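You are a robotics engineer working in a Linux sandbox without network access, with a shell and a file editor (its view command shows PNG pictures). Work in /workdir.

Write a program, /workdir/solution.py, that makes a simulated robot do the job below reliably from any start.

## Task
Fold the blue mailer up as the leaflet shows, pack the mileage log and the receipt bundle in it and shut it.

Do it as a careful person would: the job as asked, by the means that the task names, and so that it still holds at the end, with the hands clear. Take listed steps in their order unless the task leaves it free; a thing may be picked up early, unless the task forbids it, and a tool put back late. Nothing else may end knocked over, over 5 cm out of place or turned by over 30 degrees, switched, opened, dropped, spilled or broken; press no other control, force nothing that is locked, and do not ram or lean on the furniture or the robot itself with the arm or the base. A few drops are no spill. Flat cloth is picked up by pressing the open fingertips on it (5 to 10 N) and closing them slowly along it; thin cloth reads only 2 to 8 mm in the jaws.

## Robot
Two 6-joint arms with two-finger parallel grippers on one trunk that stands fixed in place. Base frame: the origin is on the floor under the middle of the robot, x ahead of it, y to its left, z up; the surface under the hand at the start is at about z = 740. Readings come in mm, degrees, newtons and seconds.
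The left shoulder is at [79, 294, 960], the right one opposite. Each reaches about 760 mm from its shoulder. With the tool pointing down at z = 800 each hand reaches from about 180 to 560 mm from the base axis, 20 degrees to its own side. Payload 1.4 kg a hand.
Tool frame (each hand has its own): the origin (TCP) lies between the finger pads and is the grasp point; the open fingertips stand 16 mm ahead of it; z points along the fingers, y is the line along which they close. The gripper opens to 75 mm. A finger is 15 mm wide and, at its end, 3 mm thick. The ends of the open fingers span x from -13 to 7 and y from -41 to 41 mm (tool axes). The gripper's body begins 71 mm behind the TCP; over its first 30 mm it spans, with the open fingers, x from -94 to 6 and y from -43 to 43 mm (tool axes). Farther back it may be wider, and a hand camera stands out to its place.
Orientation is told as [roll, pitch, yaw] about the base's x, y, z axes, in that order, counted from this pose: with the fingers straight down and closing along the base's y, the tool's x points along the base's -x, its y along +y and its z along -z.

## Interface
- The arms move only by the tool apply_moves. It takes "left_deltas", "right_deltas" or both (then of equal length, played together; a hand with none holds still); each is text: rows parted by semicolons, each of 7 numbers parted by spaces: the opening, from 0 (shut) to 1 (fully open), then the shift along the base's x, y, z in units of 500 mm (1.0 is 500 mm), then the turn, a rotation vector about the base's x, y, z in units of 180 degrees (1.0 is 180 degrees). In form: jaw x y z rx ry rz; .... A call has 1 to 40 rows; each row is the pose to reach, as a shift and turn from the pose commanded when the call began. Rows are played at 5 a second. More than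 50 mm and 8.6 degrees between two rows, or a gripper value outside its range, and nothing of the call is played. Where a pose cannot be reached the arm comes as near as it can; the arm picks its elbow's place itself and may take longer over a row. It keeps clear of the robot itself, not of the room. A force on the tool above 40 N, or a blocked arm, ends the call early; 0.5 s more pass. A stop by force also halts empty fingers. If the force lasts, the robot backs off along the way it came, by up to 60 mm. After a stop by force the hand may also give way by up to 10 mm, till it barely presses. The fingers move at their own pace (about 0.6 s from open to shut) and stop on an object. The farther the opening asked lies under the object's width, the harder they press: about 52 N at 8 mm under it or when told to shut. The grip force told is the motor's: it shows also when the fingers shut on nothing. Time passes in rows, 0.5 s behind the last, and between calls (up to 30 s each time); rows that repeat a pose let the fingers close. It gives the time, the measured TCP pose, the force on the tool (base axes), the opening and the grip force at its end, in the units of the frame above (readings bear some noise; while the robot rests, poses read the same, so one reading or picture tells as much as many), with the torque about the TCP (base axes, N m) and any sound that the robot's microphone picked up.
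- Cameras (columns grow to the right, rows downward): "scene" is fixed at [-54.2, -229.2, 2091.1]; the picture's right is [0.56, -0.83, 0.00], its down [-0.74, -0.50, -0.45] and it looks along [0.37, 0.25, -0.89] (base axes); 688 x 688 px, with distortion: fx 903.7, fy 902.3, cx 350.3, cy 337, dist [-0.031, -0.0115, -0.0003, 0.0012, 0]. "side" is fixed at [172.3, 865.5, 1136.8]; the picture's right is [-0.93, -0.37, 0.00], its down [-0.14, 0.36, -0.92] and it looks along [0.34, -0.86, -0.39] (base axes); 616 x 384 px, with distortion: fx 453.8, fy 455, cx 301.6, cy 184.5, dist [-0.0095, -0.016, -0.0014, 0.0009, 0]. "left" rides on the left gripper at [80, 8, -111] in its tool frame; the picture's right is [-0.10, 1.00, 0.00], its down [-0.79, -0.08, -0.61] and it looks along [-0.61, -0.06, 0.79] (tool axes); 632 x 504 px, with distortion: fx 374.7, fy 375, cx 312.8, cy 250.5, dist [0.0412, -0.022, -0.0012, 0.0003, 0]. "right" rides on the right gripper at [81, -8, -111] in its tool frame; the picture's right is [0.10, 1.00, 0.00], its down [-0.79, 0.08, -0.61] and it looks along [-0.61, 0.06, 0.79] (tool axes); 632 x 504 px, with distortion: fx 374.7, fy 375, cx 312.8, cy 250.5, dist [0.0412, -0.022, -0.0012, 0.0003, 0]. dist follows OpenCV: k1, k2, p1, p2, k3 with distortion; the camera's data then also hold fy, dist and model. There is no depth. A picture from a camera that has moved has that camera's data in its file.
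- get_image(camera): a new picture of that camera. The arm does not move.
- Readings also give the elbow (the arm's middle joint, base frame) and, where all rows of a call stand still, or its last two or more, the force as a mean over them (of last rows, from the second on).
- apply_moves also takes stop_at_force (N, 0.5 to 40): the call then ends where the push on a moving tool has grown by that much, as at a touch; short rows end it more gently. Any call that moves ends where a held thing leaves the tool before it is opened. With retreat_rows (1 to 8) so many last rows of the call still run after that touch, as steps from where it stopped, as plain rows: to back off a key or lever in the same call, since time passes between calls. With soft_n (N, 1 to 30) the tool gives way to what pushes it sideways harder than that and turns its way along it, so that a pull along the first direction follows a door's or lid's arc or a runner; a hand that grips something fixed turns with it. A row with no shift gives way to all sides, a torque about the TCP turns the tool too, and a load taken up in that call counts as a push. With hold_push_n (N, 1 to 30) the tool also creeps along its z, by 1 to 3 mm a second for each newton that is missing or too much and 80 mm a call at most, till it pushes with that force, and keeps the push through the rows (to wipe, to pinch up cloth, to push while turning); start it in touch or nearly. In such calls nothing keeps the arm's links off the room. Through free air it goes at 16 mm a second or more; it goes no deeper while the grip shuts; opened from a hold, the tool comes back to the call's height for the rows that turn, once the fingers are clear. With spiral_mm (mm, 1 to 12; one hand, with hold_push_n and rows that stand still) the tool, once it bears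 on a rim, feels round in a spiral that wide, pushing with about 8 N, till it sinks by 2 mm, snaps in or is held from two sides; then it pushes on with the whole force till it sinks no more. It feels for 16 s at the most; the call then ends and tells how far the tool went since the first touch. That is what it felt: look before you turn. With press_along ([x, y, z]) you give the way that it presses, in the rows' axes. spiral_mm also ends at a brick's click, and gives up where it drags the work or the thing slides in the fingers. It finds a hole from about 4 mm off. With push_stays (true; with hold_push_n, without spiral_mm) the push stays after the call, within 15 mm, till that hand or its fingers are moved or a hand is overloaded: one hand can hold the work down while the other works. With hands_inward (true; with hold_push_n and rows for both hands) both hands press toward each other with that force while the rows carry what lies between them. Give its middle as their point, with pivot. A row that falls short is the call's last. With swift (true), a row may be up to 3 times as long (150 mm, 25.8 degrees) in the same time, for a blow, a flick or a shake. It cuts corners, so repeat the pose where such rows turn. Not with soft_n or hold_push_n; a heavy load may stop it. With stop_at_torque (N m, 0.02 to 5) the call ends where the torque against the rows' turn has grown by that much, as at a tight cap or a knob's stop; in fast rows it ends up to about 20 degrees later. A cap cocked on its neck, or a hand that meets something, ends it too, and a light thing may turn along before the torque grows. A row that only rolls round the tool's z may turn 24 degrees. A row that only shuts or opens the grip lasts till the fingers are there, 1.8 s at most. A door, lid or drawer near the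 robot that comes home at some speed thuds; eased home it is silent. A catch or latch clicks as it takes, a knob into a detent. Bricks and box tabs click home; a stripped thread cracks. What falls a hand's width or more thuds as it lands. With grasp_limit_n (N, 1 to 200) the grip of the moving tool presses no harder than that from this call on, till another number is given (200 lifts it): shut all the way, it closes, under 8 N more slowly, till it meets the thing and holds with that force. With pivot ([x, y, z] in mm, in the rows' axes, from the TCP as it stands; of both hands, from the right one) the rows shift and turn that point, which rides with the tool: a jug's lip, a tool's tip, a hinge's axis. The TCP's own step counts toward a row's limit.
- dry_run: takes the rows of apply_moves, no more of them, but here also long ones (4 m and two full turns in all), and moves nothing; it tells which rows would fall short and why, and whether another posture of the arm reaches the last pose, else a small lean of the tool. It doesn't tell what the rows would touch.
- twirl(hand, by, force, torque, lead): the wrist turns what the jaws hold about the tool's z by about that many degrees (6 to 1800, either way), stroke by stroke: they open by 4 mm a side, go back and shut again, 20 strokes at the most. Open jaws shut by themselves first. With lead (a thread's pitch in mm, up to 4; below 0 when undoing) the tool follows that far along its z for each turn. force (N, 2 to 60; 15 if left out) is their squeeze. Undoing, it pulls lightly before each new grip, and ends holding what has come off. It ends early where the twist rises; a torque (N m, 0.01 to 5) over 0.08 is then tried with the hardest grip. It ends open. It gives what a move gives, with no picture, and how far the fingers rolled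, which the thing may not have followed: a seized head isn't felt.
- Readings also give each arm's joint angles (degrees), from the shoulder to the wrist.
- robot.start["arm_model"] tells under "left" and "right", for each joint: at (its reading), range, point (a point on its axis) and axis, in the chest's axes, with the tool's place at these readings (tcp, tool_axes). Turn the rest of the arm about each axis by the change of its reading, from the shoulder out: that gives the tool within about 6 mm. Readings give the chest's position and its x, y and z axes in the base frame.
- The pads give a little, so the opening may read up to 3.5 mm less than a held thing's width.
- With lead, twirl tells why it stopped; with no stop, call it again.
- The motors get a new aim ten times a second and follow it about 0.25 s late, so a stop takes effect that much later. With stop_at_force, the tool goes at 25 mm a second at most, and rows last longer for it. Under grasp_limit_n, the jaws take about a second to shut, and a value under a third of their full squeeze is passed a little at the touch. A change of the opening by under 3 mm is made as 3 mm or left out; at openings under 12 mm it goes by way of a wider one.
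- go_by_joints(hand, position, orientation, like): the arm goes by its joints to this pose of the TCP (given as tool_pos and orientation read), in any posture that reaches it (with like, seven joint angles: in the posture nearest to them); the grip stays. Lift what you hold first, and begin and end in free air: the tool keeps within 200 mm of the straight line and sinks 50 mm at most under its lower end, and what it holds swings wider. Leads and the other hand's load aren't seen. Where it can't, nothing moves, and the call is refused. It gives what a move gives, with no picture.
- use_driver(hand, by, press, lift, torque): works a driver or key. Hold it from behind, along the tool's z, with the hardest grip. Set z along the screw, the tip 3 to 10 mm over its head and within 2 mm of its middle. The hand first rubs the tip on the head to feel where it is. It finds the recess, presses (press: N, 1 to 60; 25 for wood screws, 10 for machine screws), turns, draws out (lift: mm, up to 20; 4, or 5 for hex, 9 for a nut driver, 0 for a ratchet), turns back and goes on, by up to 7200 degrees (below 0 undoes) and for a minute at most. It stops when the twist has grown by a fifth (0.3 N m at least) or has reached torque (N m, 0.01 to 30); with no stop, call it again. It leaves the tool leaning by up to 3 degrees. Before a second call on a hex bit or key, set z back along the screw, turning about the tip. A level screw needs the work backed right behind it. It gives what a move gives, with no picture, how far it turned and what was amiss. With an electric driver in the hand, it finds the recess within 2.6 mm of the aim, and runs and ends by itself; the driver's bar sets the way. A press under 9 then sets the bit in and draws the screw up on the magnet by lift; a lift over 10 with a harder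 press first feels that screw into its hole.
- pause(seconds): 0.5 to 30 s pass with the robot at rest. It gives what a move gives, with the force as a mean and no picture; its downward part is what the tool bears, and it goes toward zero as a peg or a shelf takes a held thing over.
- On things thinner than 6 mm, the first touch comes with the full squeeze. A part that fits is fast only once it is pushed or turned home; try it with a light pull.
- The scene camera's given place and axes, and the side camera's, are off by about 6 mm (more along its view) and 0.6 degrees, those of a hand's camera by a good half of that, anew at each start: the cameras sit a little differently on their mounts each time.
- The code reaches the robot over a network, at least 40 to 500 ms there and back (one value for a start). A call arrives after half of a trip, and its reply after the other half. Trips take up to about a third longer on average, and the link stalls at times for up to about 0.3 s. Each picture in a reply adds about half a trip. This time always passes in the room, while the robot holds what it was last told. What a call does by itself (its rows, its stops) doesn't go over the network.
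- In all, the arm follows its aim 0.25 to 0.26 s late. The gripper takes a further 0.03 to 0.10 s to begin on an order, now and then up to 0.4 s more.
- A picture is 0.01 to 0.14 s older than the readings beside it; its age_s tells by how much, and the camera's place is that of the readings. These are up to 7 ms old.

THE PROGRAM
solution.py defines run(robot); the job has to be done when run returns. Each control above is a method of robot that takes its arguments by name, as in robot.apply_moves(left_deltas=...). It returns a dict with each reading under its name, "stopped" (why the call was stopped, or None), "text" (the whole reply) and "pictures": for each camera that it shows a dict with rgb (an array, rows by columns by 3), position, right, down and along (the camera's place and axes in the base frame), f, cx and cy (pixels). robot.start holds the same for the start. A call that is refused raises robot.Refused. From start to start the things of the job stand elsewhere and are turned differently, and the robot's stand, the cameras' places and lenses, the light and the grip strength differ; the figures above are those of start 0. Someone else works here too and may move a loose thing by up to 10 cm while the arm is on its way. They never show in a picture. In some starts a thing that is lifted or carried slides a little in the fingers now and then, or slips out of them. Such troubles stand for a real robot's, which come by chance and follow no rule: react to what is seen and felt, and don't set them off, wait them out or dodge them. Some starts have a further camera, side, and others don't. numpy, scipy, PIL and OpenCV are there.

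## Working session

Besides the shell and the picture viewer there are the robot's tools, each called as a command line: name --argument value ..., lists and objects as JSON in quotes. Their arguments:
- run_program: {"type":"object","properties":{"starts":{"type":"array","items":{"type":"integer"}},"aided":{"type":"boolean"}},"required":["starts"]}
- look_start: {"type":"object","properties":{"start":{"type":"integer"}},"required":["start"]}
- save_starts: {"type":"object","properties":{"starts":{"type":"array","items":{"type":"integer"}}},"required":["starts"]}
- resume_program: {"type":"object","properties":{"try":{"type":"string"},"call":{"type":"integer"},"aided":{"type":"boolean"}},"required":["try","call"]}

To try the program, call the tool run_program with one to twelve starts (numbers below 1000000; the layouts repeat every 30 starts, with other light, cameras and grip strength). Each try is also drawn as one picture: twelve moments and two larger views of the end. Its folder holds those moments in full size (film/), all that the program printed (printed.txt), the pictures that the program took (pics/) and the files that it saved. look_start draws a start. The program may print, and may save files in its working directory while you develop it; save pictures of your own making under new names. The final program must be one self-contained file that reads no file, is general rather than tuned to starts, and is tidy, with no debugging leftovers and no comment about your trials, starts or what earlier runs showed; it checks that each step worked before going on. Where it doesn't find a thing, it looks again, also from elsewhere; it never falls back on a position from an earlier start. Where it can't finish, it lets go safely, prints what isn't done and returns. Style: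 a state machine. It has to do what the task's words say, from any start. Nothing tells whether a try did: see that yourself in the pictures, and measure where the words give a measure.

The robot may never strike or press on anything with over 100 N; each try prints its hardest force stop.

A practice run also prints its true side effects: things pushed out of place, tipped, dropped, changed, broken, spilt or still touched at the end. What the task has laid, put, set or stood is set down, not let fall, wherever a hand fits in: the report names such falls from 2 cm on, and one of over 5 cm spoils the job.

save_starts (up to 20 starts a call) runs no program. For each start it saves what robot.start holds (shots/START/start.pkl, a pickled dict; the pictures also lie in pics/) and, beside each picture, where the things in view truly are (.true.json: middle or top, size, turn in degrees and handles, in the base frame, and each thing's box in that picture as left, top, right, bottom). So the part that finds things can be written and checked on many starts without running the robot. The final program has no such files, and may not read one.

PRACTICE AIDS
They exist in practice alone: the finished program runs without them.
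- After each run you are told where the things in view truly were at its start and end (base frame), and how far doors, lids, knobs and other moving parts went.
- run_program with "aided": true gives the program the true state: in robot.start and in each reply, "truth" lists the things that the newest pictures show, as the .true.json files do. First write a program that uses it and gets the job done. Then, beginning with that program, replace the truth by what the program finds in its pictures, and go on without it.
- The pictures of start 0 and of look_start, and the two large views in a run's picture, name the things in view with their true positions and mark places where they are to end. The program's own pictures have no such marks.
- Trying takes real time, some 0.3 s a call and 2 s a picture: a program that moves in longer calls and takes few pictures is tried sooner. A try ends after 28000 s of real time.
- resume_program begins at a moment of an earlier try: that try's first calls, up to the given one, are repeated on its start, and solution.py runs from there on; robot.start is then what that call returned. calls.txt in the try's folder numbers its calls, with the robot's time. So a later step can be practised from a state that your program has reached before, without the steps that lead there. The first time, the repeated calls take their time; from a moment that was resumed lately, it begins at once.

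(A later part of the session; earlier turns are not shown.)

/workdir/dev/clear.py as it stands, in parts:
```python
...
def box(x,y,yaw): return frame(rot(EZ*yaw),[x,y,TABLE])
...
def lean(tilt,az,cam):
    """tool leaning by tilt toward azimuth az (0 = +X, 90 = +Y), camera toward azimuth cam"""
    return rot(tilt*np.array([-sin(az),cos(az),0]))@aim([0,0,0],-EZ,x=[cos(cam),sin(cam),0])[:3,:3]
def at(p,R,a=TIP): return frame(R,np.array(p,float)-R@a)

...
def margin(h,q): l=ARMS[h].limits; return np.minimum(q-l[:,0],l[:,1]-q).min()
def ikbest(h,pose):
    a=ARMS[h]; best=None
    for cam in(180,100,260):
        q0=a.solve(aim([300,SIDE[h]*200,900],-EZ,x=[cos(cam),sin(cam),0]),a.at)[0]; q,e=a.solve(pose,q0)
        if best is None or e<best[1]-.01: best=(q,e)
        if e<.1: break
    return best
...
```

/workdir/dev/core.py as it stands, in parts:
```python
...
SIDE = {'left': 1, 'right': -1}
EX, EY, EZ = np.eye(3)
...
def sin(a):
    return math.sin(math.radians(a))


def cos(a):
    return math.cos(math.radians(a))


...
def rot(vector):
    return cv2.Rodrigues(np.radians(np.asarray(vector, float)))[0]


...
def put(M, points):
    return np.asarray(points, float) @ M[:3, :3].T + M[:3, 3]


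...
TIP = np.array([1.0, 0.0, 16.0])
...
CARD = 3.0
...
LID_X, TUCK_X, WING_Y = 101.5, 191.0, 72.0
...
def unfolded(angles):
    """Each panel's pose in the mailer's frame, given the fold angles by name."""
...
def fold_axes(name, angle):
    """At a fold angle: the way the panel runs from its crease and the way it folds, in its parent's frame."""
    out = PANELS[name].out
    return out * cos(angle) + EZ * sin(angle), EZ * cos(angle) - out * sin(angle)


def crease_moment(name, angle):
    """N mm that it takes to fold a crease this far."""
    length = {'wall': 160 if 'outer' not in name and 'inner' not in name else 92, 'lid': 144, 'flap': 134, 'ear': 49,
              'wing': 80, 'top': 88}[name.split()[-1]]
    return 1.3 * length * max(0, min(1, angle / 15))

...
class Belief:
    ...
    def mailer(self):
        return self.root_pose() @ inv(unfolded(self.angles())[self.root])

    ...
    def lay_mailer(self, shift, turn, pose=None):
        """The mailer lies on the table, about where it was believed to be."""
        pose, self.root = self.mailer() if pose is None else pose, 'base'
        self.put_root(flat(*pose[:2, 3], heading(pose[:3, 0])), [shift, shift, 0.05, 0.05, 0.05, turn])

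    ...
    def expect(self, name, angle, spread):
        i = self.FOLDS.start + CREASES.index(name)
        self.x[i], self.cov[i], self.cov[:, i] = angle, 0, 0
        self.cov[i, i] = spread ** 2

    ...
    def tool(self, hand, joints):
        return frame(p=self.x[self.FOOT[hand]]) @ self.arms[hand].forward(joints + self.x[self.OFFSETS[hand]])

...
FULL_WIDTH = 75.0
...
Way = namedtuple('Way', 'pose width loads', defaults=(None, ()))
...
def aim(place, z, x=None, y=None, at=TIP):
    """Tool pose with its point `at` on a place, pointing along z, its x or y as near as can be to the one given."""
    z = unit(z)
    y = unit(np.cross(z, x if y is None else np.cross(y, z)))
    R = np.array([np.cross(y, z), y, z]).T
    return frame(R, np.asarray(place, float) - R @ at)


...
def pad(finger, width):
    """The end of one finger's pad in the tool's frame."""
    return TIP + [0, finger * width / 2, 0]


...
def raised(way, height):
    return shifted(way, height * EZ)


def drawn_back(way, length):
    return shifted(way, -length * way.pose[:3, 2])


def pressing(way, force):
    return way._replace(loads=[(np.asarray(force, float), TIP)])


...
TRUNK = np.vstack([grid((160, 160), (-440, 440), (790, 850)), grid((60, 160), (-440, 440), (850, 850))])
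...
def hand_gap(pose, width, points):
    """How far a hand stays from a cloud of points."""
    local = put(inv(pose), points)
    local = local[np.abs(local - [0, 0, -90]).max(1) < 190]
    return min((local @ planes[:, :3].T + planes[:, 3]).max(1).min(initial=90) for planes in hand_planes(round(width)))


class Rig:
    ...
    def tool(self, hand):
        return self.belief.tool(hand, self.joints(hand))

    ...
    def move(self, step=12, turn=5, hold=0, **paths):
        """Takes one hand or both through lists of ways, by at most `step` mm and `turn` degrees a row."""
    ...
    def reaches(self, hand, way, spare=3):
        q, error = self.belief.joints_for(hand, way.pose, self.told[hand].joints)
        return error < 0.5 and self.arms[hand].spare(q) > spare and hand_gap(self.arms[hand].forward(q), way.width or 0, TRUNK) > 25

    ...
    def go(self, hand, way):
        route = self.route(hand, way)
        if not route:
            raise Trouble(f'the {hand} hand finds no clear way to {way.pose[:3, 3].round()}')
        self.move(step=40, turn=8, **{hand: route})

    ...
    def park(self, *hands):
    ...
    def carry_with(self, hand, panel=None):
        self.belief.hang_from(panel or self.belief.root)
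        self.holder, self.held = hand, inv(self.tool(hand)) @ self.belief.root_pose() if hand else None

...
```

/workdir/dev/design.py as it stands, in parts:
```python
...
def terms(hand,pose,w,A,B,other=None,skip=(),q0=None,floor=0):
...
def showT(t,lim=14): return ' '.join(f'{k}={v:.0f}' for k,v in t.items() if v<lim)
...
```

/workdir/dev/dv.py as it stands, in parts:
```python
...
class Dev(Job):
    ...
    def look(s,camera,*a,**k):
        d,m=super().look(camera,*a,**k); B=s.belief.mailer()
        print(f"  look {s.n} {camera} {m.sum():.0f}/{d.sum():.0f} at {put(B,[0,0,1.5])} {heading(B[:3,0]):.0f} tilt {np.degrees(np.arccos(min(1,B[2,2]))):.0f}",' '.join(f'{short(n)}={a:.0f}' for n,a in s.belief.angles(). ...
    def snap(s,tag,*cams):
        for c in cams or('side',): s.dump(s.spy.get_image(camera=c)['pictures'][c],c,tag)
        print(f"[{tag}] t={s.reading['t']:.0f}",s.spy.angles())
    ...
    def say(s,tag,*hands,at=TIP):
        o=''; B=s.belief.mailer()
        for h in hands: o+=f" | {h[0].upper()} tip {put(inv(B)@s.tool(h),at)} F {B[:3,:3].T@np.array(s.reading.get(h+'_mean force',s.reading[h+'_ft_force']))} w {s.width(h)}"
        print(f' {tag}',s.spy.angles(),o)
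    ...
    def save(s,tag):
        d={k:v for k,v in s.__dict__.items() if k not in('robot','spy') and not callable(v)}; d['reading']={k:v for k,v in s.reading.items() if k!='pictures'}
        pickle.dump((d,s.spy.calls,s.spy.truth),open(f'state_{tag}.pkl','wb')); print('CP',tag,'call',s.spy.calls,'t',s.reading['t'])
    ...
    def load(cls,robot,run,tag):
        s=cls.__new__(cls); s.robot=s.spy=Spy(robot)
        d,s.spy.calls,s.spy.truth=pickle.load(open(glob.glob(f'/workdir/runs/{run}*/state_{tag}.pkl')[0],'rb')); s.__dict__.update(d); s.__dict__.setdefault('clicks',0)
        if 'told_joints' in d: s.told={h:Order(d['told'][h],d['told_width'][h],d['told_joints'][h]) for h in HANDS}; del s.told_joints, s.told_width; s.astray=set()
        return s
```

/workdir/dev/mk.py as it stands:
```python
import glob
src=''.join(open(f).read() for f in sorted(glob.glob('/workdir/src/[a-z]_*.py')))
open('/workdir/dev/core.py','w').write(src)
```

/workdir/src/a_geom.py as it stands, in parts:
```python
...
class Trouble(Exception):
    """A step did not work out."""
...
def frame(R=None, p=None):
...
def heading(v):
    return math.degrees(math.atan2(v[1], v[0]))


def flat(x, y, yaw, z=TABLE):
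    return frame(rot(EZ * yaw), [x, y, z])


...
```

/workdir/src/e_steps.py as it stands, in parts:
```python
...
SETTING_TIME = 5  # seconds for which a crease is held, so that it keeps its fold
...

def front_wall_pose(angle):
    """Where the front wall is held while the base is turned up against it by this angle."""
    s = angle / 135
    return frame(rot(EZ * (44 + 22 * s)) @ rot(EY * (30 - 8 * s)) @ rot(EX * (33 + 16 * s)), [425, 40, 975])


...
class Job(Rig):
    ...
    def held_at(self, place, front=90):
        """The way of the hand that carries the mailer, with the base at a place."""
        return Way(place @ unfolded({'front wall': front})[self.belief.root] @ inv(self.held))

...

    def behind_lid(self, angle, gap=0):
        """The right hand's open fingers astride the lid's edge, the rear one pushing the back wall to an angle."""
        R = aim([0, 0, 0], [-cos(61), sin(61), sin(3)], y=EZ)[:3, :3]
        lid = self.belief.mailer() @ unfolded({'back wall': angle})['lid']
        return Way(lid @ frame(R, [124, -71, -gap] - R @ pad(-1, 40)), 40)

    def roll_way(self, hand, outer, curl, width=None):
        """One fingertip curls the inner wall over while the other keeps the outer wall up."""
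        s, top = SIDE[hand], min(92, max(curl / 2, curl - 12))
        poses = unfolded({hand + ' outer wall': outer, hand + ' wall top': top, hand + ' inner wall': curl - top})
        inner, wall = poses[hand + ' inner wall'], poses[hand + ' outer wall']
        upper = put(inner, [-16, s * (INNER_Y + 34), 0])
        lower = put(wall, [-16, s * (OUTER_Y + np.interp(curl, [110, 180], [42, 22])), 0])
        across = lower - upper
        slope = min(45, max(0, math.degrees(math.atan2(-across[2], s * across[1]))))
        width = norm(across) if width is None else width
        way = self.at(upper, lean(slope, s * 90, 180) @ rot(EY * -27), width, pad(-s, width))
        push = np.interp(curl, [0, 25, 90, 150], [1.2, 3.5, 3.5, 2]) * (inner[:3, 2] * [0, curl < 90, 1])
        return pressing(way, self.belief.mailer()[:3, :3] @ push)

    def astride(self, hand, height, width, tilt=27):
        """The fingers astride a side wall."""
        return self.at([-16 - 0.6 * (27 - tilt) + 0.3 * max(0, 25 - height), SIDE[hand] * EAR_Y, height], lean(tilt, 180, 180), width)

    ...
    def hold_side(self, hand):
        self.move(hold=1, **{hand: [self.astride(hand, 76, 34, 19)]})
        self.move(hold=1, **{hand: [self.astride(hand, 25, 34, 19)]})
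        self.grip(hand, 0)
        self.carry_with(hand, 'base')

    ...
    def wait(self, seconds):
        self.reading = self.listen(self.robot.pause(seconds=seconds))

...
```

```bash
cd /workdir; W=260 ./lg 077 | tail -20; python3 dev/sheet.py -r 077 -s 26 27 -n 2 -w 700; python3 - <<'E'
import pickle
d,c,t=pickle.load(open('/workdir/runs/077_start27/state_free.pkl','rb'))
for k,v in t.items(): print(k,{a:b for a,b in v.items() if a not in('name','box')})
E
```

```text
 R off box [364.0, 155.0, 741.0] -1 tilt 0 fw=88 bw=89 lfe=89 lbe=89 low=90 lwt=94 liw=86 rbe=-33  | L tip [-20.8  80.2  26. ] F [ 0.3 -0.5  0.7] w 8.6
sync [ 276.8 -432.1  956.6] [ 273.7 -431.8  957.1] (np.float64(3.1031150904008817), np.float64(0.467293346297112))
  look 19 scene 96/100 at [362.4 251.1 741.5] -22 tilt 0 fw=90 bw=89 lfe=90 lbe=90 low=90 lwt=90 liw=90 rbe=-31 | TRUE box [370.0, 250.0, 741.0] -22 tilt 0 fw=88 bw=89 lfe=89 lbe=89 low=90 lwt=93 liw=88
  look 20 right 78/83 at [362.6 251.7 741.5] -22 tilt 0 fw=90 bw=89 lfe=90 lbe=90 low=90 lwt=90 liw=90 rbe=-33 | TRUE box [370.0, 250.0, 742.0] -22 tilt 0 fw=88 bw=89 lfe=89 low=90 lwt=93 liw=88 rbe=-33
 wait box [370.0, 250.0, 742.0] -22 tilt 0 fw=88 bw=89 lfe=89 low=90 lwt=93 liw=88 rbe=146  | R tip [ 28.2 -51.2  37.1] F [-0.9  2.6 -1.1] w 0.0
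 back ear box [370.0, 250.0, 741.0] -22 tilt 0 fw=88 lfe=89 low=90 lwt=93 liw=88 rbe=86  | R tip [ 15.4 -92.5  74.2] F [-0.3  1.  -0.9] w 0.0
  look 21 right 50/63 at [362.6 251.7 741.5] -22 tilt 0 fw=90 bw=89 lfe=90 lbe=90 low=90 lwt=90 liw=90 rbe=85 | TRUE box [370.0, 250.0, 742.0] -22 tilt 0 fw=88 bw=89 lfe=89 lbe=89 low=90 lwt=93 liw=88
 wait box [371.0, 250.0, 742.0] -21 tilt 0 fw=90 lfe=89 lbe=89 low=90 lwt=93 liw=88 rfe=157 rbe=86  | R tip [-28.8 -53.5  34. ] F [-0.6 -4.7  0.8] w 0.0
 front ear box [371.0, 250.0, 742.0] -22 tilt 0 fw=90 lfe=89 lbe=89 low=90 lwt=93 liw=88 rfe=92 rbe=86  | R tip [-16.4 -92.   72.2] F [-0.8  0.1 -0.2] w 0.0
  look 22 scene 121/122 at [360.1 195.2 826.2] -8 tilt 20 fw=90 bw=89 lfe=90 lbe=90 low=90 lwt=90 liw=90 rfe=90 rbe=85 | TRUE box [366.0, 194.0, 824.0] -8 tilt 19 fw=90 bw=89 lfe=89 lbe=89 low=90 lwt=93 liw=88 rfe=92 rbe=86
  look 23 right 74/77 at [359.8 195.7 822. ] -8 tilt 19 fw=90 bw=89 lfe=90 lbe=90 low=90 lwt=90 liw=90 rfe=91 rbe=85 | TRUE box [366.0, 195.0, 824.0] -8 tilt 19 fw=90 bw=89 lfe=89 low=90 lwt=93 liw=88 rfe=92
  look 24 right 122/134 at [366.5 152.6 741.5] 1 tilt 0 fw=90 bw=89 lfe=90 lbe=90 low=90 lwt=90 liw=90 rfe=91 rbe=85 row=39 | TRUE box [370.0, 151.0, 742.0] 0 tilt 0 fw=90 bw=89 lfe=90 low=90 lwt=92 liw=89 rfe=88 riw=1
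 wait box [370.0, 152.0, 741.0] 0 tilt 0 fw=90 lfe=90 low=90 lwt=92 liw=89 rfe=90 rbe=89 row=88 rwt=99 riw=20  | R tip [-18.4 -66.1  44.2] F [-0.9 -0.8  3.2] w 39.4
 shut box [370.0, 152.0, 741.0] 0 tilt 0 fw=90 lfe=90 low=90 lwt=92 liw=89 rfe=90 rbe=90 row=90 rwt=99 riw=49  | R tip [-14.7 -74.   38.8] F [2.3 7.3 0.7] w 22.1
   >> 443.7 ['stopped in row 1 (right hand): the held thing left the tool; the commanded pose is now the measured one']
   >> 457.5 ['heard: click']
 seated box [370.0, 153.0, 741.0] 0 tilt 0 fw=90 lfe=89 low=90 lwt=93 liw=88 rfe=89 rbe=89 row=90 rwt=83 riw=98  | R tip [ -6.6 -79.8  13.3] F [-1.3  0.2  4.1] w 9.5
[pressed] t=469 box [369.0, 153.0, 742.0] 0 tilt 0 fw=90 lfe=89 low=90 lwt=93 liw=88 rfe=89 rbe=89 row=90 rwt=95 riw=85
  look 26 scene 44/44 at [360.4 154.5 741.5] 2 tilt 0 fw=90 bw=89 lfe=90 lbe=90 low=90 lwt=90 liw=90 rfe=90 rbe=90 row=90 rwt=90 riw=90 | TRUE box [364.0, 157.0, 741.0] 2 tilt 0 fw=90 bw=90 lfe=89 low=90 lwt=92 liw=88 rwt=94
[free] t=482 box [364.0, 157.0, 741.0] 2 tilt 0 fw=90 bw=90 lfe=89 low=90 lwt=92 liw=88 rwt=94
/workdir/runs/077_start27Traceback (most recent call last):
  File "<stdin>", line 2, in <module>
ModuleNotFoundError: No module named 'core'
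```

View /workdir/pics/v.png

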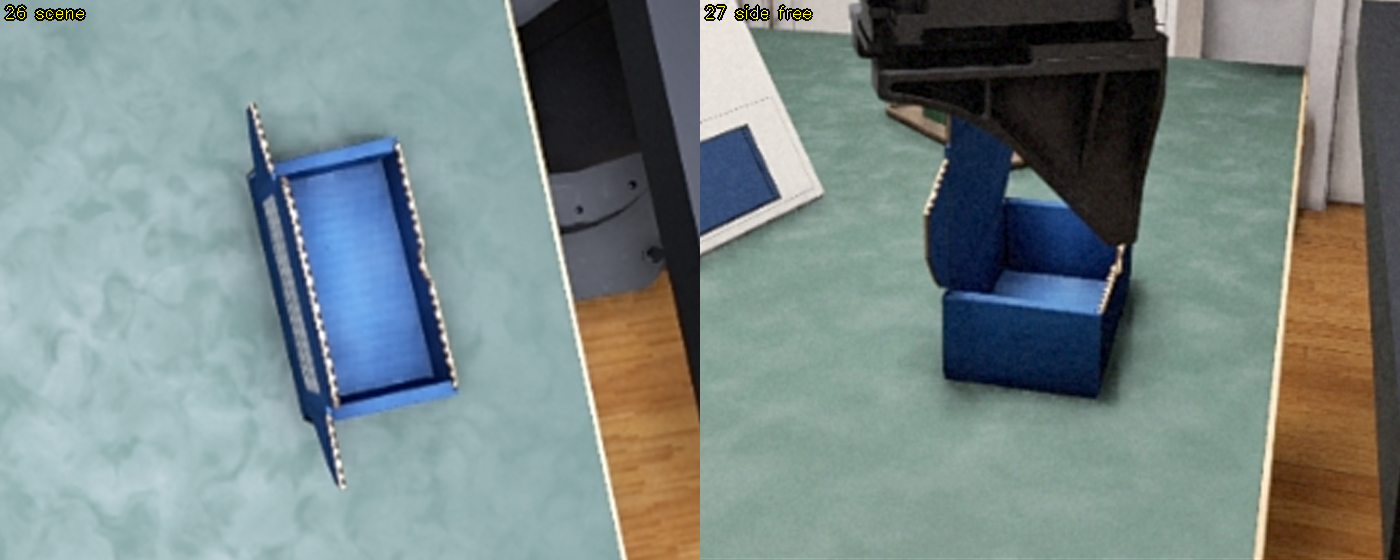

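```bash
cd /workdir/dev; cat > pk1.py <<'E'
from clear import *
import json,glob
def truth(N): return {t['name']:t for f in glob.glob(f'/workdir/shots/{N}/pics/*.true.json') for t in json.load(open(f))['things']}
if __name__=='__main__':
  names=set()
  for N in range(30):
    T=truth(N); names|=set(T); o=f'{N:2d}'
    for n in('mileage log','receipt bundle'):
        if n not in T: o+=' | unseen'; continue
        t=T[n]; c=np.array(t['centre']); o+=f" | {c[:2]} yaw {t['yaw']:5.0f} r {norm(c[:2]-[60,-300]):.0f} rel {(t['yaw']-heading(c[:2]-[60,-300])+90)%180-90:4.0f}"
        res=[]
        for flip in(0,180):
            cam=t['yaw']+flip; ok=[]
            for tilt in(-20,-10,0,10,20,30,40):
                P=at([*c[:2],747],lean(tilt,cam,cam)); q,e=ikbest('right',P); q2,e2=ikbest('right',frame(p=[0,0,50])@P)
                if max(e,e2)<.5 and min(margin('right',q),margin('right',q2))>4 and q[2]>15 and hand_gap(P,75,TRUNK)>25: ok.append(tilt)
            res.append(f'{ok[0]}..{ok[-1]}' if ok else '-')
        o+=f' {res[0]:8s} {res[1]:8s}'
    print(o)
  print([n for n in names if 'mailer' not in n])
E
python3 pk1.py
```

```text
 0 | [ 499. -200.] yaw  -160 r 450 rel    7 0..40    -        | [ 471. -104.] yaw  -169 r 455 rel  -14 0..40    -       
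 1 | [ 350. -213.] yaw  -119 r 303 rel   44 -20..40  -        | [ 266. -159.] yaw  -128 r 250 rel   18 -20..0   -       
 2 | [ 469. -384.] yaw  -115 r 418 rel   77 -20..40  -20..30  | [ 381. -336.] yaw  -124 r 323 rel   62 -20..40  -20..0  
 3 | [ 455. -292.] yaw  -152 r 395 rel   27 -10..40  -        | [ 415. -201.] yaw  -161 r 369 rel    3 -20..40  -       
 4 | [ 377. -315.] yaw   174 r 317 rel   -3 -20..40  -        | [ 394. -216.] yaw   165 r 344 rel  -29 -20..40  -       
 5 | [ 379. -169.] yaw    -4 r 345 rel  -26 -        -20..40  | [ 365. -268.] yaw   -13 r 307 rel  -19 -        -20..40 
 6 | [ 407. -218.] yaw    10 r 357 rel   -3 -        -20..40  | [ 417. -318.] yaw     1 r 357 rel    4 -        -20..40 
 7 | [ 460. -196.] yaw  -175 r 413 rel  -10 -10..40  -        | [458. -96.] yaw   176 r 447 rel  -31 0..40    -       
 8 | [ 404. -377.] yaw  -123 r 353 rel   70 -20..40  -20..10  | [ 325. -316.] yaw  -132 r 265 rel   51 -20..40  -       
 9 | [ 305. -260.] yaw  -172 r 248 rel   -1 -20..10  -        | [ 298. -160.] yaw   179 r 276 rel  -31 -20..0   -       
10 | [ 364. -192.] yaw  -113 r 323 rel   47 -20..40  -        | [ 274. -148.] yaw  -122 r 262 rel   23 -20..10  -       
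11 | [ 468. -152.] yaw    28 r 434 rel    8 -        0..40    | [ 508. -244.] yaw    19 r 451 rel   12 -        0..40   
12 | [ 505. -246.] yaw   102 r 448 rel  -85 -20..40  -20..40  | [ 605. -232.] yaw    93 r 549 rel   86 -        -       
13 | [ 427. -276.] yaw    10 r 368 rel    6 -        -20..40  | [ 438. -375.] yaw     1 r 385 rel   12 -        -10..40 
14 | [ 301. -246.] yaw    58 r 247 rel   45 -        -20..40  | [ 381. -306.] yaw    49 r 321 rel   50 -20..-20 -20..40 
15 | [ 395. -170.] yaw  -111 r 359 rel   48 -20..40  -        | [ 305. -128.] yaw  -120 r 299 rel   25 -20..40  -       
16 | [ 396. -375.] yaw   102 r 344 rel  -65 -20..40  -20..10  | [ 495. -360.] yaw    93 r 439 rel  -79 -20..40  -20..30 
17 | [ 271. -155.] yaw    58 r 256 rel   24 -        -20..10  | [ 351. -214.] yaw    49 r 303 rel   33 -        -20..40 
18 | [ 384. -210.] yaw   105 r 336 rel   89 -20..40  -20..40  | [ 483. -191.] yaw    96 r 437 rel   82 -20..40  -20..40 
19 | [ 266. -293.] yaw   123 r 206 rel  -59 -20..0   -        | [ 353. -244.] yaw   114 r 298 rel  -77 -20..40  -20..20 
20 | [ 447. -178.] yaw   111 r 406 rel  -86 -20..40  -20..40  | [ 543. -149.] yaw   102 r 506 rel   85 -20..30  -10..40 
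21 | [ 419. -141.] yaw   174 r 393 rel  -30 -10..40  -        | [437. -43.] yaw   165 r 456 rel  -49 -10..40  -       
22 | [ 375. -273.] yaw    90 r 316 rel   85 -20..30  -20..40  | [ 475. -280.] yaw    81 r 415 rel   78 -20..30  -20..40 
23 | [300. -77.] yaw    20 r 328 rel  -23 -        -20..0   | [ 327. -173.] yaw    11 r 296 rel  -14 -        -20..20 
24 | [322. -94.] yaw     3 r 333 rel  -35 -        -20..10  | [ 320. -194.] yaw    -6 r 281 rel  -28 -        -20..10 
25 | [ 391. -274.] yaw     5 r 332 rel    1 -        -20..40  | [ 393. -374.] yaw    -4 r 341 rel    9 -        -20..40 
26 | [ 389. -369.] yaw  -180 r 336 rel   12 -20..40  -        | [ 396. -269.] yaw   171 r 337 rel  -14 -20..40  -       
27 | [ 536. -284.] yaw  -127 r 476 rel   51 0..40    -        | [ 461. -219.] yaw  -136 r 409 rel   33 -10..40  -       
28 | [ 508. -163.] yaw     8 r 468 rel   -9 -        0..40    | [ 514. -262.] yaw    -1 r 456 rel   -6 -        0..40   
29 | [ 409. -327.] yaw   -48 r 350 rel  -44 -        -20..40  | [ 331. -390.] yaw   -57 r 286 rel  -39 -        -20..40 
['mileage log', 'receipt bundle', 'records tray']
```

```bash
cd /workdir/dev; cat > pk2.py <<'E'
from pk1 import *
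a=ARMS['right']; print(a.points.round(),a.axes.round(2),a.at,a.tool.round(1))
for r in(440,470,500,520,549,570):
  for rel in(0,45,86):
    o=f'r {r} rel {rel}'
    c=np.array([60+r*cos(7),-300+r*sin(7)]); 
    for side in(0,5,10,15,20):
        ok=[]
        for flip in(0,180):
          cam=7+rel+flip
          for tilt in(-20,-10,0,10,20,30,40):
            R=lean(tilt,cam,cam); ax=np.array([cos(cam),sin(cam),0]); sg=1 if np.cross(ax,EZ)[:2]@(c-[60,-300])<0 else -1
            R=rot(ax*side*sg)@R
            P=at([*c,747],R); q,e=ikbest('right',P)
            if e<.5 and margin('right',q)>2: ok.append((flip,tilt,int(q[2])))
        if ok: o+=f' side {side} {ok}'; break
    print(o)
E
python3 pk2.py; python3 - <<'E'
import json,glob
for N in (12,27,0,21):
    T={t['name']:t for f in glob.glob(f'/workdir/shots/{N}/pics/*.true.json') for t in json.load(open(f))['things']}
    print(N,T.get('records tray'))
E
```

```text
[[  60. -300.  919.]
 [  80. -296.  960.]
 [ 142. -284. 1216.]
 [ 387. -238. 1253.]
 [ 426. -231. 1179.]
 [ 388. -238. 1144.]] [[ 0.   0.   1. ]
 [-0.2  1.   0. ]
 [-0.2  1.   0. ]
 [-0.2  1.   0. ]
 [-1.  -0.2 -0. ]
 [ 0.   0.  -1. ]] [10.6 14.  81.3 84.6 89.6 10.7] [[  -1.     0.     0.   343.6]
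 [   0.     1.     0.  -237.3]
 [  -0.     0.    -1.  1013.1]
 [   0.     0.     0.     1. ]]
r 440 rel 0 side 0 [(180, -10, 31), (180, 0, 64), (180, 10, 83), (180, 20, 99), (180, 30, 113), (180, 40, 125)]
r 440 rel 45 side 0 [(180, -10, 52), (180, 0, 70), (180, 10, 83), (180, 20, 95), (180, 30, 105), (180, 40, 113)]
r 440 rel 86 side 0 [(0, -20, 81), (0, -10, 83), (0, 0, 84), (0, 10, 83), (0, 20, 81), (0, 30, 78), (0, 40, 72), (180, -20, 73), (180, -10, 78), (180, 0, 81), (180, 10, 83), (180, 20, 84), (180, 30, 83), (180, 40, 80)]
r 470 rel 0 side 0 [(180, 0, 45), (180, 10, 71), (180, 20, 89), (180, 30, 104), (180, 40, 117)]
r 470 rel 45 side 0 [(180, 0, 54), (180, 10, 71), (180, 20, 84), (180, 30, 95), (180, 40, 104)]
r 470 rel 86 side 0 [(0, -20, 68), (0, -10, 71), (0, 0, 71), (0, 10, 71), (0, 20, 69), (0, 30, 64), (0, 40, 58), (180, -20, 59), (180, -10, 65), (180, 0, 69), (180, 10, 71), (180, 20, 72), (180, 30, 71), (180, 40, 68)]
r 500 rel 0 side 0 [(180, 10, 55), (180, 20, 78), (180, 30, 94), (180, 40, 108)]
r 500 rel 45 side 0 [(180, 0, 23), (180, 10, 55), (180, 20, 72), (180, 30, 84), (180, 40, 94)]
r 500 rel 86 side 0 [(0, -20, 52), (0, -10, 55), (0, 0, 56), (0, 10, 55), (0, 20, 52), (0, 30, 46), (0, 40, 35), (180, -20, 37), (180, -10, 46), (180, 0, 52), (180, 10, 55), (180, 20, 56), (180, 30, 55), (180, 40, 52)]
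r 520 rel 0 side 0 [(180, 10, 40), (180, 20, 69), (180, 30, 87), (180, 40, 102)]
r 520 rel 45 side 0 [(180, 10, 40), (180, 20, 62), (180, 30, 76), (180, 40, 87)]
r 520 rel 86 side 0 [(0, -20, 35), (0, -10, 40), (0, 0, 42), (0, 10, 40), (0, 20, 35), (0, 30, 22), (180, -10, 23), (180, 0, 35), (180, 10, 40), (180, 20, 42), (180, 30, 40), (180, 40, 35)]
r 549 rel 0 side 0 [(180, 20, 53), (180, 30, 76), (180, 40, 92)]
r 549 rel 45 side 0 [(180, 20, 43), (180, 30, 63), (180, 40, 76)]
r 549 rel 86 side 5 [(0, -20, 20), (0, -10, 32), (0, 0, 35), (0, 10, 33), (0, 20, 26), (180, 0, 25), (180, 10, 34), (180, 20, 36), (180, 30, 33), (180, 40, 24)]
r 570 rel 0 side 0 [(180, 20, 36), (180, 30, 66), (180, 40, 84)]
r 570 rel 45 side 0 [(180, 30, 50), (180, 40, 67)]
r 570 rel 86 side 10 [(0, -20, 18), (0, -10, 33), (0, 0, 37), (0, 10, 36), (0, 20, 29), (180, 0, 27), (180, 10, 36), (180, 20, 38), (180, 30, 35), (180, 40, 25)]
12 None
27 None
0 None
21 None
```

```bash
cd /workdir/dev; cat > ld1.py <<'E'
from design import *
SHUT={'front wall':89,'back wall':89.5,**{f'{h} {n}':90 for h in HANDS for n in('front ear','back ear','outer wall','wall top','inner wall')}}
def hold(g,cam,Y=50,z=92,back=0):
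    P=aim([46.5,Y,z],[0,-cos(g),-sin(g)],x=EZ*cam); return frame(p=-back*P[:3,2])@P
if __name__=='__main__':
  for yaw in(-15,0,15,30):
    for y in(100,150):
      for g in(15,30,45):
        for cam in(1,-1):
            B=box(360,y,yaw); o=f'yaw {yaw} y {y} g {g} cam {cam}'
            for back,w in((0,3),(90,40)):
                P=hold(g,cam,back=back); q=ikbest('left',B@P)[0]
                t,q=terms('left',P,w,SHUT,B,skip=('lid','left lid wing'),q0=q); o+=f' | {q.round().astype(int)} {showT(t,10)}'
            if t['lim']>0: print(o)
E
python3 ld1.py
```

```text
yaw -15 y 100 g 45 cam 1 | [ 1 46 93 55 47 71] llw7=2 | [-7 45 78 78 49 60] 
yaw -15 y 100 g 45 cam -1 | [ 10  34  96  55  45 -97] tf4=-3 llw7=8 | [   1   34   81   78   47 -109] 
yaw 0 y 100 g 15 cam 1 | [ -6  54 105  42  16  67] lbe6=9 llw7=1 low8=7 lwt9=6 liw10=9 | [-20  61  89  82  25  36] lim=7
yaw 0 y 100 g 30 cam 1 | [ -5  43 112  34  30  80] llw7=-1 | [-17  43  99  65  34  58] 
yaw 0 y 100 g 30 cam -1 | [  2  28 114  34  30 -85] tf4=-2 llw7=-1 | [ -10   29  101   67   32 -110] lim=10
yaw 0 y 100 g 45 cam 1 | [ -2  34 114  34  45  88] llw7=2 | [-12  30 104  59  46  73] 
yaw 0 y 100 g 45 cam -1 | [  9  24 112  35  46 -78] tf4=-3 llw7=8 | [ -2  20 102  60  45 -92] 
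yaw 0 y 150 g 30 cam 1 | [-13  47 105  50  32  65] llw7=-1 | [-25  49  90  77  38  48] 
yaw 0 y 150 g 45 cam 1 | [-10  37 109  44  46  76] llw7=2 | [-20  34  97  68  48  63] 
yaw 0 y 150 g 45 cam -1 | [  0  25 111  44  45 -89] tf4=-3 llw7=8 | [ -10   23   98   69   46 -104] 
yaw 15 y 100 g 15 cam 1 | [ -8  44 137 -25  16 114] lbe6=9 llw7=1 low8=7 lwt9=6 liw10=9 lim=1 | [-26  47 119  49  18  54] 
yaw 15 y 100 g 15 cam -1 | [ -4  23 141 -21  19 -53] tf4=3 llw7=-1 | [ -21   27  123   52   16 -112] lim=5
yaw 15 y 100 g 30 cam 1 | [ -7  32 136  -2  31 106] llw7=-1 | [-22  27 126  39  31  75] 
yaw 15 y 100 g 30 cam -1 | [  2  16 135   2  34 -59] tf4=-2 llw7=-1 | [-13  11 126  40  30 -87] 
yaw 15 y 100 g 45 cam 1 | [ -3  23 134  12  46 107] llw7=2 | [-16  14 126  41  45  89] 
yaw 15 y 100 g 45 cam -1 | [  9  14 128  17  50 -58] tf4=-3 llw7=8 | [ -3   5 121  43  46 -73] 
yaw 15 y 150 g 15 cam 1 | [-18  47 124  20  15  79] lbe6=9 llw7=1 low8=7 lwt9=6 liw10=9 | [-34  54 107  70  24  37] 
yaw 15 y 150 g 30 cam 1 | [-16  35 128  19  30  87] llw7=-1 | [-31  34 116  55  34  60] 
yaw 15 y 150 g 30 cam -1 | [ -8  18 130  20  31 -76] tf4=-2 llw7=-1 | [ -23   18  117   58   31 -105] 
yaw 15 y 150 g 45 cam 1 | [-13  26 129  23  45  93] llw7=2 | [-25  19 119  51  46  76] 
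yaw 15 y 150 g 45 cam -1 | [ -1  15 126  26  47 -70] tf4=-3 llw7=8 | [-13   9 116  53  45 -87] 
yaw 30 y 100 g 15 cam 1 | [ -8  54 156 -84  26 118] lbe6=9 llw7=1 low8=7 lwt9=6 liw10=9 lim=-529 | [-30  33 151  -2  15  88] trunk=-2
yaw 30 y 100 g 15 cam -1 | [ -2  21 160 -62  31 -26] tf4=3 llw7=-1 | [-24   4 156  -1  16 -68] 
yaw 30 y 100 g 30 cam 1 | [ -6  28 157 -40  38 118] llw7=-1 lim=-252 | [-26  11 152  10  30  98] 
yaw 30 y 100 g 30 cam -1 | [  4   7 152 -23  44 -37] tf4=-2 llw7=-1 | [-14  -9 149  15  34 -60] 
yaw 30 y 100 g 45 cam 1 | [ -1  14 152 -11  52 118] llw7=2 lim=-176 | [-17  -5 147  24  47 109] 
yaw 30 y 100 g 45 cam -1 | [ 11   5 141   1  57 -40] tf4=-3 llw7=8 | [ -1 -11 137  28  52 -52] 
yaw 30 y 150 g 15 cam 1 | [-20  44 152 -50  18 118] lbe6=9 llw7=1 low8=7 lwt9=6 liw10=9 lim=-132 | [-41  42 133  41  18  53] trunk=-2
yaw 30 y 150 g 15 cam -1 | [-14  18 156 -39  22 -42] tf4=3 llw7=-1 | [ -35   17  138   44   16 -110] 
yaw 30 y 150 g 30 cam 1 | [-18  27 150 -17  32 113] llw7=-1 lim=4 | [-37  19 140  33  31  76] 
yaw 30 y 150 g 30 cam -1 | [ -8   7 148  -9  37 -51] tf4=-2 llw7=-1 | [-26  -1 139  35  30 -82] 
yaw 30 y 150 g 45 cam 1 | [-13  15 147   2  47 113] llw7=2 lim=4 | [-29   3 140  36  45  92] 
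yaw 30 y 150 g 45 cam -1 | [  0   5 140   9  52 -51] tf4=-3 llw7=8 | [-13  -7 133  38  47 -67] 
```

```bash
cd /workdir; python3 - <<'E'
s=open('src/e_steps.py').read()
a=s.index('    def behind_lid'); b=s.index('    def roll_way'); s=s[:a]+s[b:]
s+='''

    # ------------------------------------------------------------ packing

    def over_item(self, item, grip, width, height=0):
        return Way(frame(p=height * EZ) @ item @ grip, width)

    def in_mailer(self, level, end, height=0):
        """Where an item is let go: leaning to the front, so that the fingers stay clear of the lid."""
        return self.belief.mailer() @ frame(rot(EY * -10) @ rot(EZ * 90 * end), [7, 0, CARD + level + 5 + height])

    def plan_grip(self, item, level):
        """A grip (the tool in the item's frame) with which the right hand reaches both the item and the mailer."""
        for cant, tilt, camera in itertools.product((0, 5, -5, 10, -10), (15, 5, 25, -5, 35), (0, 180)):
            grip = frame(rot(EX * cant) @ lean(tilt, camera, camera), [0, 0, 3 + abs(cant) / 3]) @ frame(p=-TIP)
            end = 1 if camera else -1
            poses = [frame(p=h * EZ) @ item for h in (0, 70)] + [self.in_mailer(level, end, h) for h in (0, 70)]
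            if all(self.reaches('right', Way(pose @ grip, 70), 8) for pose in poses):
                return grip, end
        raise Trouble('the right hand cannot reach the item')

    def pack(self, item, breadth, level):
        grip, end = self.plan_grip(item, level)
        self.go('right', self.over_item(item, grip, FULL_WIDTH, 60))
        self.move(step=8, hold=1, right=[self.over_item(item, grip, FULL_WIDTH)])
        self.grip('right', breadth - 4)
        over = self.in_mailer(0, end, 70) @ grip
        self.move(step=12, right=[self.over_item(item, grip, None, 70)])
        self.move(step=25, hold=1, right=[Way(frame(p=-110 * self.belief.mailer()[:3, 0] * 0.3) @ over), Way(over)])
        self.move(step=6, hold=1, right=[Way(self.in_mailer(level, end) @ grip)])
        self.grip('right', breadth + 5)
        self.move(step=8, right=[Way(self.in_mailer(0, end, 70) @ grip)])

    # ------------------------------------------------------------ the lid

    def lid(self):
        return self.belief.mailer() @ unfolded(self.belief.angles())['lid']

    def pinch_lid(self):
        """The right fingers reach across the wing onto the lid."""
        way = Way(self.lid() @ frame(FROM_SIDE['right'], [138, -54, CARD / 2] - FROM_SIDE['right'] @ TIP), 36)
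        self.go('right', drawn_back(way, 95))
        self.look('right')
        way = Way(self.lid() @ frame(FROM_SIDE['right'], [138, -54, CARD / 2] - FROM_SIDE['right'] @ TIP), 36)
        self.move(step=10, hold=1, right=[way])
        self.grip('right', 0)
        self.carry_with('right', 'lid')

    def round_crease(self, lid, name, angle, behind, lever=32):
        """One fingertip on a flap of the lid at a fold angle, the other so far behind the lid."""
        R, spot = LID_FOLDS[name]
        along, inward = fold_axes(name, angle)
        tip = spot + lever * along - CARD / 2 * inward
        width = max(tip[2] + behind, 6)
        finger = pad(np.sign(R[2, 1]), width)
        force = inward * crease_moment(name, angle) / lever * [1, 1, behind > 0]
        return Way(lid @ frame(R, tip - R @ finger), width, [(lid[:3, :3] @ force, finger)]), put(self.held, tip)

    def push_flap(self, hand, name, lid, stages):
        """Returns the lid's pose to aim at next, which makes up for how far the arms gave way."""
        pushes = [self.round_crease(lid, name, *stage) for stage in stages]
        bracing = [self.goal[self.holder]._replace(loads=[(-way.loads[0][0], at)]) for way, at in pushes]
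        self.move(step=10, hold=1, **{hand: [way for way, _ in pushes], self.holder: bracing})
        lag = put(self.lid() @ inv(lid) @ pushes[-1][0].pose, TIP) - put(self.tool(hand), TIP)
        return frame(p=0.7 * lag) @ lid

    def fold_flap(self, hand, name, most):
        self.go(hand, drawn_back(self.round_crease(self.lid(), name, -25, 0)[0], 50))
        self.look(hand)
        lid = self.lid()
        for angles in ((-25,), (0, 15, 30), (50, 70), (90, 110), (125,)):
            lid = self.push_flap(hand, name, lid, [(angle, 14) for angle in angles])
        lid = self.push_flap(hand, name, lid, [(135, 6), (145, 0)])
        return self.push_flap(hand, name, lid, [(most, 0)])

    def fold_wing(self, hand):
        name = hand + ' lid wing'
        lid = self.fold_flap(hand, name, 155)
        self.wait(SETTING_TIME)
        self.push_flap(hand, name, lid, [(135, 3), (115, 8)])
        clear = self.round_crease(self.lid(), name, 80, 10)[0]
        self.move(step=10, **{hand: [clear._replace(loads=()), drawn_back(clear, 50)],
                              self.holder: [self.goal[self.holder]._replace(loads=())]})
        self.belief.expect(name, 91, 5)

    def fold_tuck(self):
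        lid = self.fold_flap('left', 'tuck flap', 155)
        self.grip('right', 30)
        self.carry_with(None)
        self.move(step=10, right=[drawn_back(self.goal['right'], 80)])
        self.move(hold=3, left=[Way(lid @ frame(FROM_TOP, [TUCK_X - 32, TUCK_Y, CARD] - FROM_TOP @ TIP), 0)])
        self.belief.expect('tuck flap', 178, 2)
        self.carry_with('left', 'lid')

    def astride_tuck(self, lid, tuck, tilt):
        """With the lid this far shut and the hand tilted to the front: one fingertip on the tuck flap, one on the lid."""
        along, inward = fold_axes('tuck flap', tuck)
        tip = [TUCK_X, TUCK_Y, CARD / 2] + 30 * along - CARD / 2 * inward
        R, width = rot(EY * (lid - tilt)) @ FROM_TOP, tip[2] / cos(lid - tilt)
        pose = self.belief.mailer() @ unfolded({'back wall': 90, 'lid': lid})['lid'] @ frame(R, tip - R @ pad(-1, width))
        return pressing(Way(pose, width * (tuck < 175)), self.belief.mailer()[:3, :3] @ [-0.5, 0, -4])

    def on_lid(self, lid, tilt, width, force, along=55):
        """The rear fingertip on the lid."""
        R = rot(EY * (lid - tilt)) @ FROM_TOP
        pose = unfolded({'back wall': 90, 'lid': lid})['lid'] @ frame(R, [LID_X + along, TUCK_Y, 0] - R @ pad(1, width))
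        return pressing(Way(self.belief.mailer() @ pose, width), -force * EZ)
'''
s=s.replace('''def front_wall_pose''','''TUCK_Y = 20.0
# How the hands are turned in the lid's frame, and for each flap the point of its crease about which they work.
FROM_SIDE = {hand: aim([0, 0, 0], [-sin(38), -s * cos(38), 0], x=EX)[:3, :3] for hand, s in SIDE.items()}
FROM_TOP = aim([0, 0, 0], -EX, x=EY)[:3, :3]
LID_FOLDS = {'tuck flap': (FROM_TOP, np.array([TUCK_X, TUCK_Y, CARD / 2])),
             **{hand + ' lid wing': (FROM_SIDE[hand], np.array([152, s * WING_Y, CARD / 2])) for hand, s in SIDE.items()}}


def front_wall_pose''',1)
open('src/e_steps.py','w').write(s)
E
cat > dev/exp.py <<'E'
from dv import *
def run(robot):
    g=Dev.load(robot,'077','free'); b=g.belief
    def st(t,*h,c='side'): g.snap(t,c); g.say(t,*h)
    g.go('left',g.astride('left',76,34,19)); g.hold_side('left')
    here=b.mailer(); place=flat(352,120,0)
    g.move(left=[g.held_at(frame(p=8*EZ)@here),g.held_at(frame(p=8*EZ)@place),g.held_at(place)]); g.grip('left',30); g.carry_with(None); b.lay_mailer(3,2)
    g.move(left=[raised(g.goal['left'],70)]); g.park('left'); g.look('scene'); g.save('placed')
    off=np.array([-4,-2,0.])
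    for n,w,lev in(('mileage log',52,0),('receipt bundle',50,16)):
        t=g.spy.truth[n]; item=flat(*(np.array(t['centre'])+off)[:2],t['yaw'],744)
        gr=g.grip; g.grip=lambda h,w:(g.say('pre',h),gr(h,w),st('grip',h),print({k:g.spy.truth[n][k] for k in('centre','yaw','tilt')}),g.tool(h)[:3,3])
        g.pack(item,w,lev); del g.grip; g.park('right'); b.lay_mailer(3,2); g.look('scene'); print({k:g.spy.truth[n][k] for k in('centre','yaw','tilt')})
    g.save('packed')
E
cd dev; python3 mk.py; VERB=pack python3 fake.py 27 | cut -c1-170
```

```text
     pack r [-32   5 106  70  89   1] : 
     pack r [-29   9 102  69  88  -4] : 
     pack r [-26  14  98  67  87  -9] : 
     pack r [-22  18  95  65  86 -14] : 
     pack r [-19  23  91  63  85 -19] : 
     pack r [-16  27  88  62  84 -24] : 
     pack r [-13  31  84  60  82 -29] : 
     pack r [ -9  36  80  58  81 -34] : 
     pack r [ -6  40  77  57  80 -39] : 
     pack r [ -3  44  73  55  79 -44] : 
     pack r [  0  49  70  53  78 -49] : 
     pack r [  0  49  70  53  78 -49] : 
     pack r [  0  49  70  52  78 -49] : 
     pack r [  0  51  71  49  78 -49] : 
     pack r [  0  52  73  47  78 -49] : 
     pack r [  0  53  74  44  78 -49] : 
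     pack r [  0  54  74  43  78 -49] : 
     pack r [  0  54  74  43  78 -49] : 
pre t=507 gap 482
     pack r [  0  54  74  43  78 -49] : 
     pack r [  0  54  74  43  78 -49] : 
     pack r [  0  54  74  43  78 -49] : 
grip t=509 gap 495
grip t=509 gap 495
{'centre': [536.0, -284.0, 752.0], 'yaw': -127.0, 'tilt': 0}
     pack r [  0  53  73  45  78 -49] : 
     pack r [  0  51  71  49  78 -49] : 
     pack r [  0  49  69  53  78 -49] : 
     pack r [  0  48  68  55  78 -49] : 
     pack r [  3  48  68  54  78 -48] : 
     pack r [  9  48  69  53  80 -46] : 
     pack r [ 16  48  69  52  81 -44] : 
     pack r [ 22  48  69  52  82 -42] : 
     pack r [ 28  48  69  51  84 -40] : 
     pack r [ 34  48  69  50  85 -37] : 
     pack r [ 40  48  69  49  87 -35] : l=-11f tf=-13b rlw=-10f
     pack r [ 47  48  69  48  88 -33] : tf=-13b
     pack r [ 53  48  70  47  89 -31] : l=1f tf=-2b
     pack r [ 59  48  70  46  91 -29] : 
     pack r [ 56  52  61  49  90 -32] : l=7f tf=5b
     pack r [ 56  52  61  49  90 -32] : l=7f tf=5b
     pack r [ 56  53  62  48  90 -32] : l=7f tf=5f
     pack r [ 56  54  63  46  90 -32] : l=5b tf=5f
     pack r [ 56  54  64  44  90 -32] : l=4f tf=6f
     pack r [ 56  55  65  43  90 -32] : l=4b tf=7f
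     pack r [ 56  56  66  41  90 -32] : fw=8f l=4b
     pack r [ 56  57  67  39  90 -32] : b=6f fw=2f l=4f
     pack r [ 56  58  68  38  90 -32] : b=2f fw=-0f l=4f
     pack r [ 56  58  68  38  90 -32] : b=2f fw=-0f l=4f
pre t=519  R [ 6.5 -0.  11. ] q[ 56  58  68  38  90 -32]: b=2f fw=-0f l=4f gap 92
     pack r [ 56  58  68  38  90 -32] : b=1f fw=-4f bw=4f l=0b llw=5b
     pack r [ 56  58  68  38  90 -32] : b=1f fw=-4f bw=4f l=0b llw=5b
     pack r [ 56  58  68  38  90 -32] : b=1f fw=-4f bw=4f l=0b llw=5b
grip t=521  R [ 6.5 -0.  11. ] q[ 56  58  68  38  90 -32]: b=1f fw=-4f bw=4f l=0b gap 92
grip t=521  R [ 6.5 -0.  11. ] q[ 56  58  68  38  90 -32]: b=1f fw=-4f bw=4f l=0b gap 92
{'centre': [536.0, -284.0, 752.0], 'yaw': -127.0, 'tilt': 0}
     pack r [ 56  57  67  39  90 -32] : b=6f fw=-1f bw=5f l=0f llw=4b
     pack r [ 56  56  66  42  90 -32] : fw=6f bw=6f l=0b tf=7f llw=5b
     pack r [ 56  55  64  44  90 -32] : bw=8f l=0b tf=3f
     pack r [ 56  53  63  47  90 -32] : l=1b tf=1f
     pack r [ 56  52  61  49  90 -32] : l=4f tf=2b
     pack r [ 56  52  61  49  90 -32] : l=4f tf=2b
{'centre': [536.0, -284.0, 752.0], 'yaw': -127.0, 'tilt': 0}
     pack r [-30   7 105  69  89  -1] : 
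     pack r [-25  10 104  65  88  -4] : 
     pack r [-20  13 103  62  87  -8] : 
     pack r [-16  16 102  58  86 -11] : 
     pack r [-11  19 101  54  85 -14] : 
     pack r [ -6  22 100  51  85 -18] : 
     pack r [ -2  25  99  47  84 -21] : 
     pack r [  3  29  98  44  83 -25] : 
     pack r [  7  32  97  40  82 -28] : 
     pack r [ 10  33  97  38  81 -30] : 
     pack r [ 10  33  97  38  81 -30] : 
     pack r [ 10  34  97  37  81 -30] : 
     pack r [ 10  36  98  34  81 -30] : 
     pack r [ 10  38  99  31  81 -30] : 
     pack r [ 10  39 100  29  81 -30] : 
     pack r [ 10  40 101  27  81 -30] : 
     pack r [ 10  40 101  27  81 -30] : 
pre t=537 gap 438
     pack r [ 10  40 101  27  81 -30] : 
     pack r [ 10  40 101  27  81 -30] : 
     pack r [ 10  40 101  27  81 -30] : 
grip t=539 gap 452
grip t=539 gap 452
{'centre': [461.0, -219.0, 752.0], 'yaw': -136.0, 'tilt': 0}
     pack r [ 10  39 100  30  81 -30] : 
     pack r [ 10  36  98  34  81 -30] : 
     pack r [ 10  34  96  38  81 -30] : 
     pack r [ 10  32  96  40  81 -30] : 
     pack r [ 13  33  94  41  82 -30] : 
     pack r [ 20  35  90  41  83 -30] : 
     pack r [ 26  37  87  42  84 -30] : 
     pack r [ 33  40  84  43  86 -30] : 
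     pack r [ 39  42  80  44  87 -30] : l=-1f tf=-12b rlw=-5f
     pack r [ 46  44  77  44  88 -30] : tf=-13b rlw=4f
     pack r [ 52  46  73  45  89 -29] : l=4f tf=-1b
     pack r [ 59  48  70  46  91 -29] : 
     pack r [ 56  52  61  49  90 -32] : tf=6b
     pack r [ 56  52  61  49  90 -32] : tf=6b
     pack r [ 56  53  62  48  90 -32] : l=7f tf=6b
     pack r [ 56  53  63  47  90 -32] : l=6b tf=5f
     pack r [ 56  54  64  45  90 -32] : l=5f tf=7f
     pack r [ 56  55  65  43  90 -32] : l=5f
     pack r [ 56  56  66  41  90 -32] : l=5f
     pack r [ 56  56  67  40  90 -32] : fw=8f l=5f
     pack r [ 56  56  67  40  90 -32] : fw=8f l=5f
pre t=548  R [ 6.5 -0.  27. ] q[ 56  56  67  40  90 -32]:  gap 88
     pack r [ 56  56  67  40  90 -32] : fw=4f bw=7f l=1b llw=6b
     pack r [ 56  56  67  40  90 -32] : fw=4f bw=7f l=1b llw=6b
     pack r [ 56  56  67  40  90 -32] : fw=4f bw=7f l=1b llw=6b
grip t=550  R [ 6.5 -0.  27. ] q[ 56  56  67  40  90 -32]: fw=4f l=1b gap 88
grip t=550  R [ 6.5 -0.  27. ] q[ 56  56  67  40  90 -32]: fw=4f l=1b gap 88
{'centre': [461.0, -219.0, 752.0], 'yaw': -136.0, 'tilt': 0}
     pack r [ 56  56  66  41  90 -32] : fw=7f bw=7f l=2f tf=6f llw=6b
     pack r [ 56  54  65  44  90 -32] : l=2f tf=4f
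     pack r [ 56  53  63  47  90 -32] : l=2b tf=2f
     pack r [ 56  52  61  49  90 -32] : l=4f tf=2f
     pack r [ 56  52  61  49  90 -32] : l=4f tf=2f
{'centre': [461.0, -219.0, 752.0], 'yaw': -136.0, 'tilt': 0}
cpu 0.8
```

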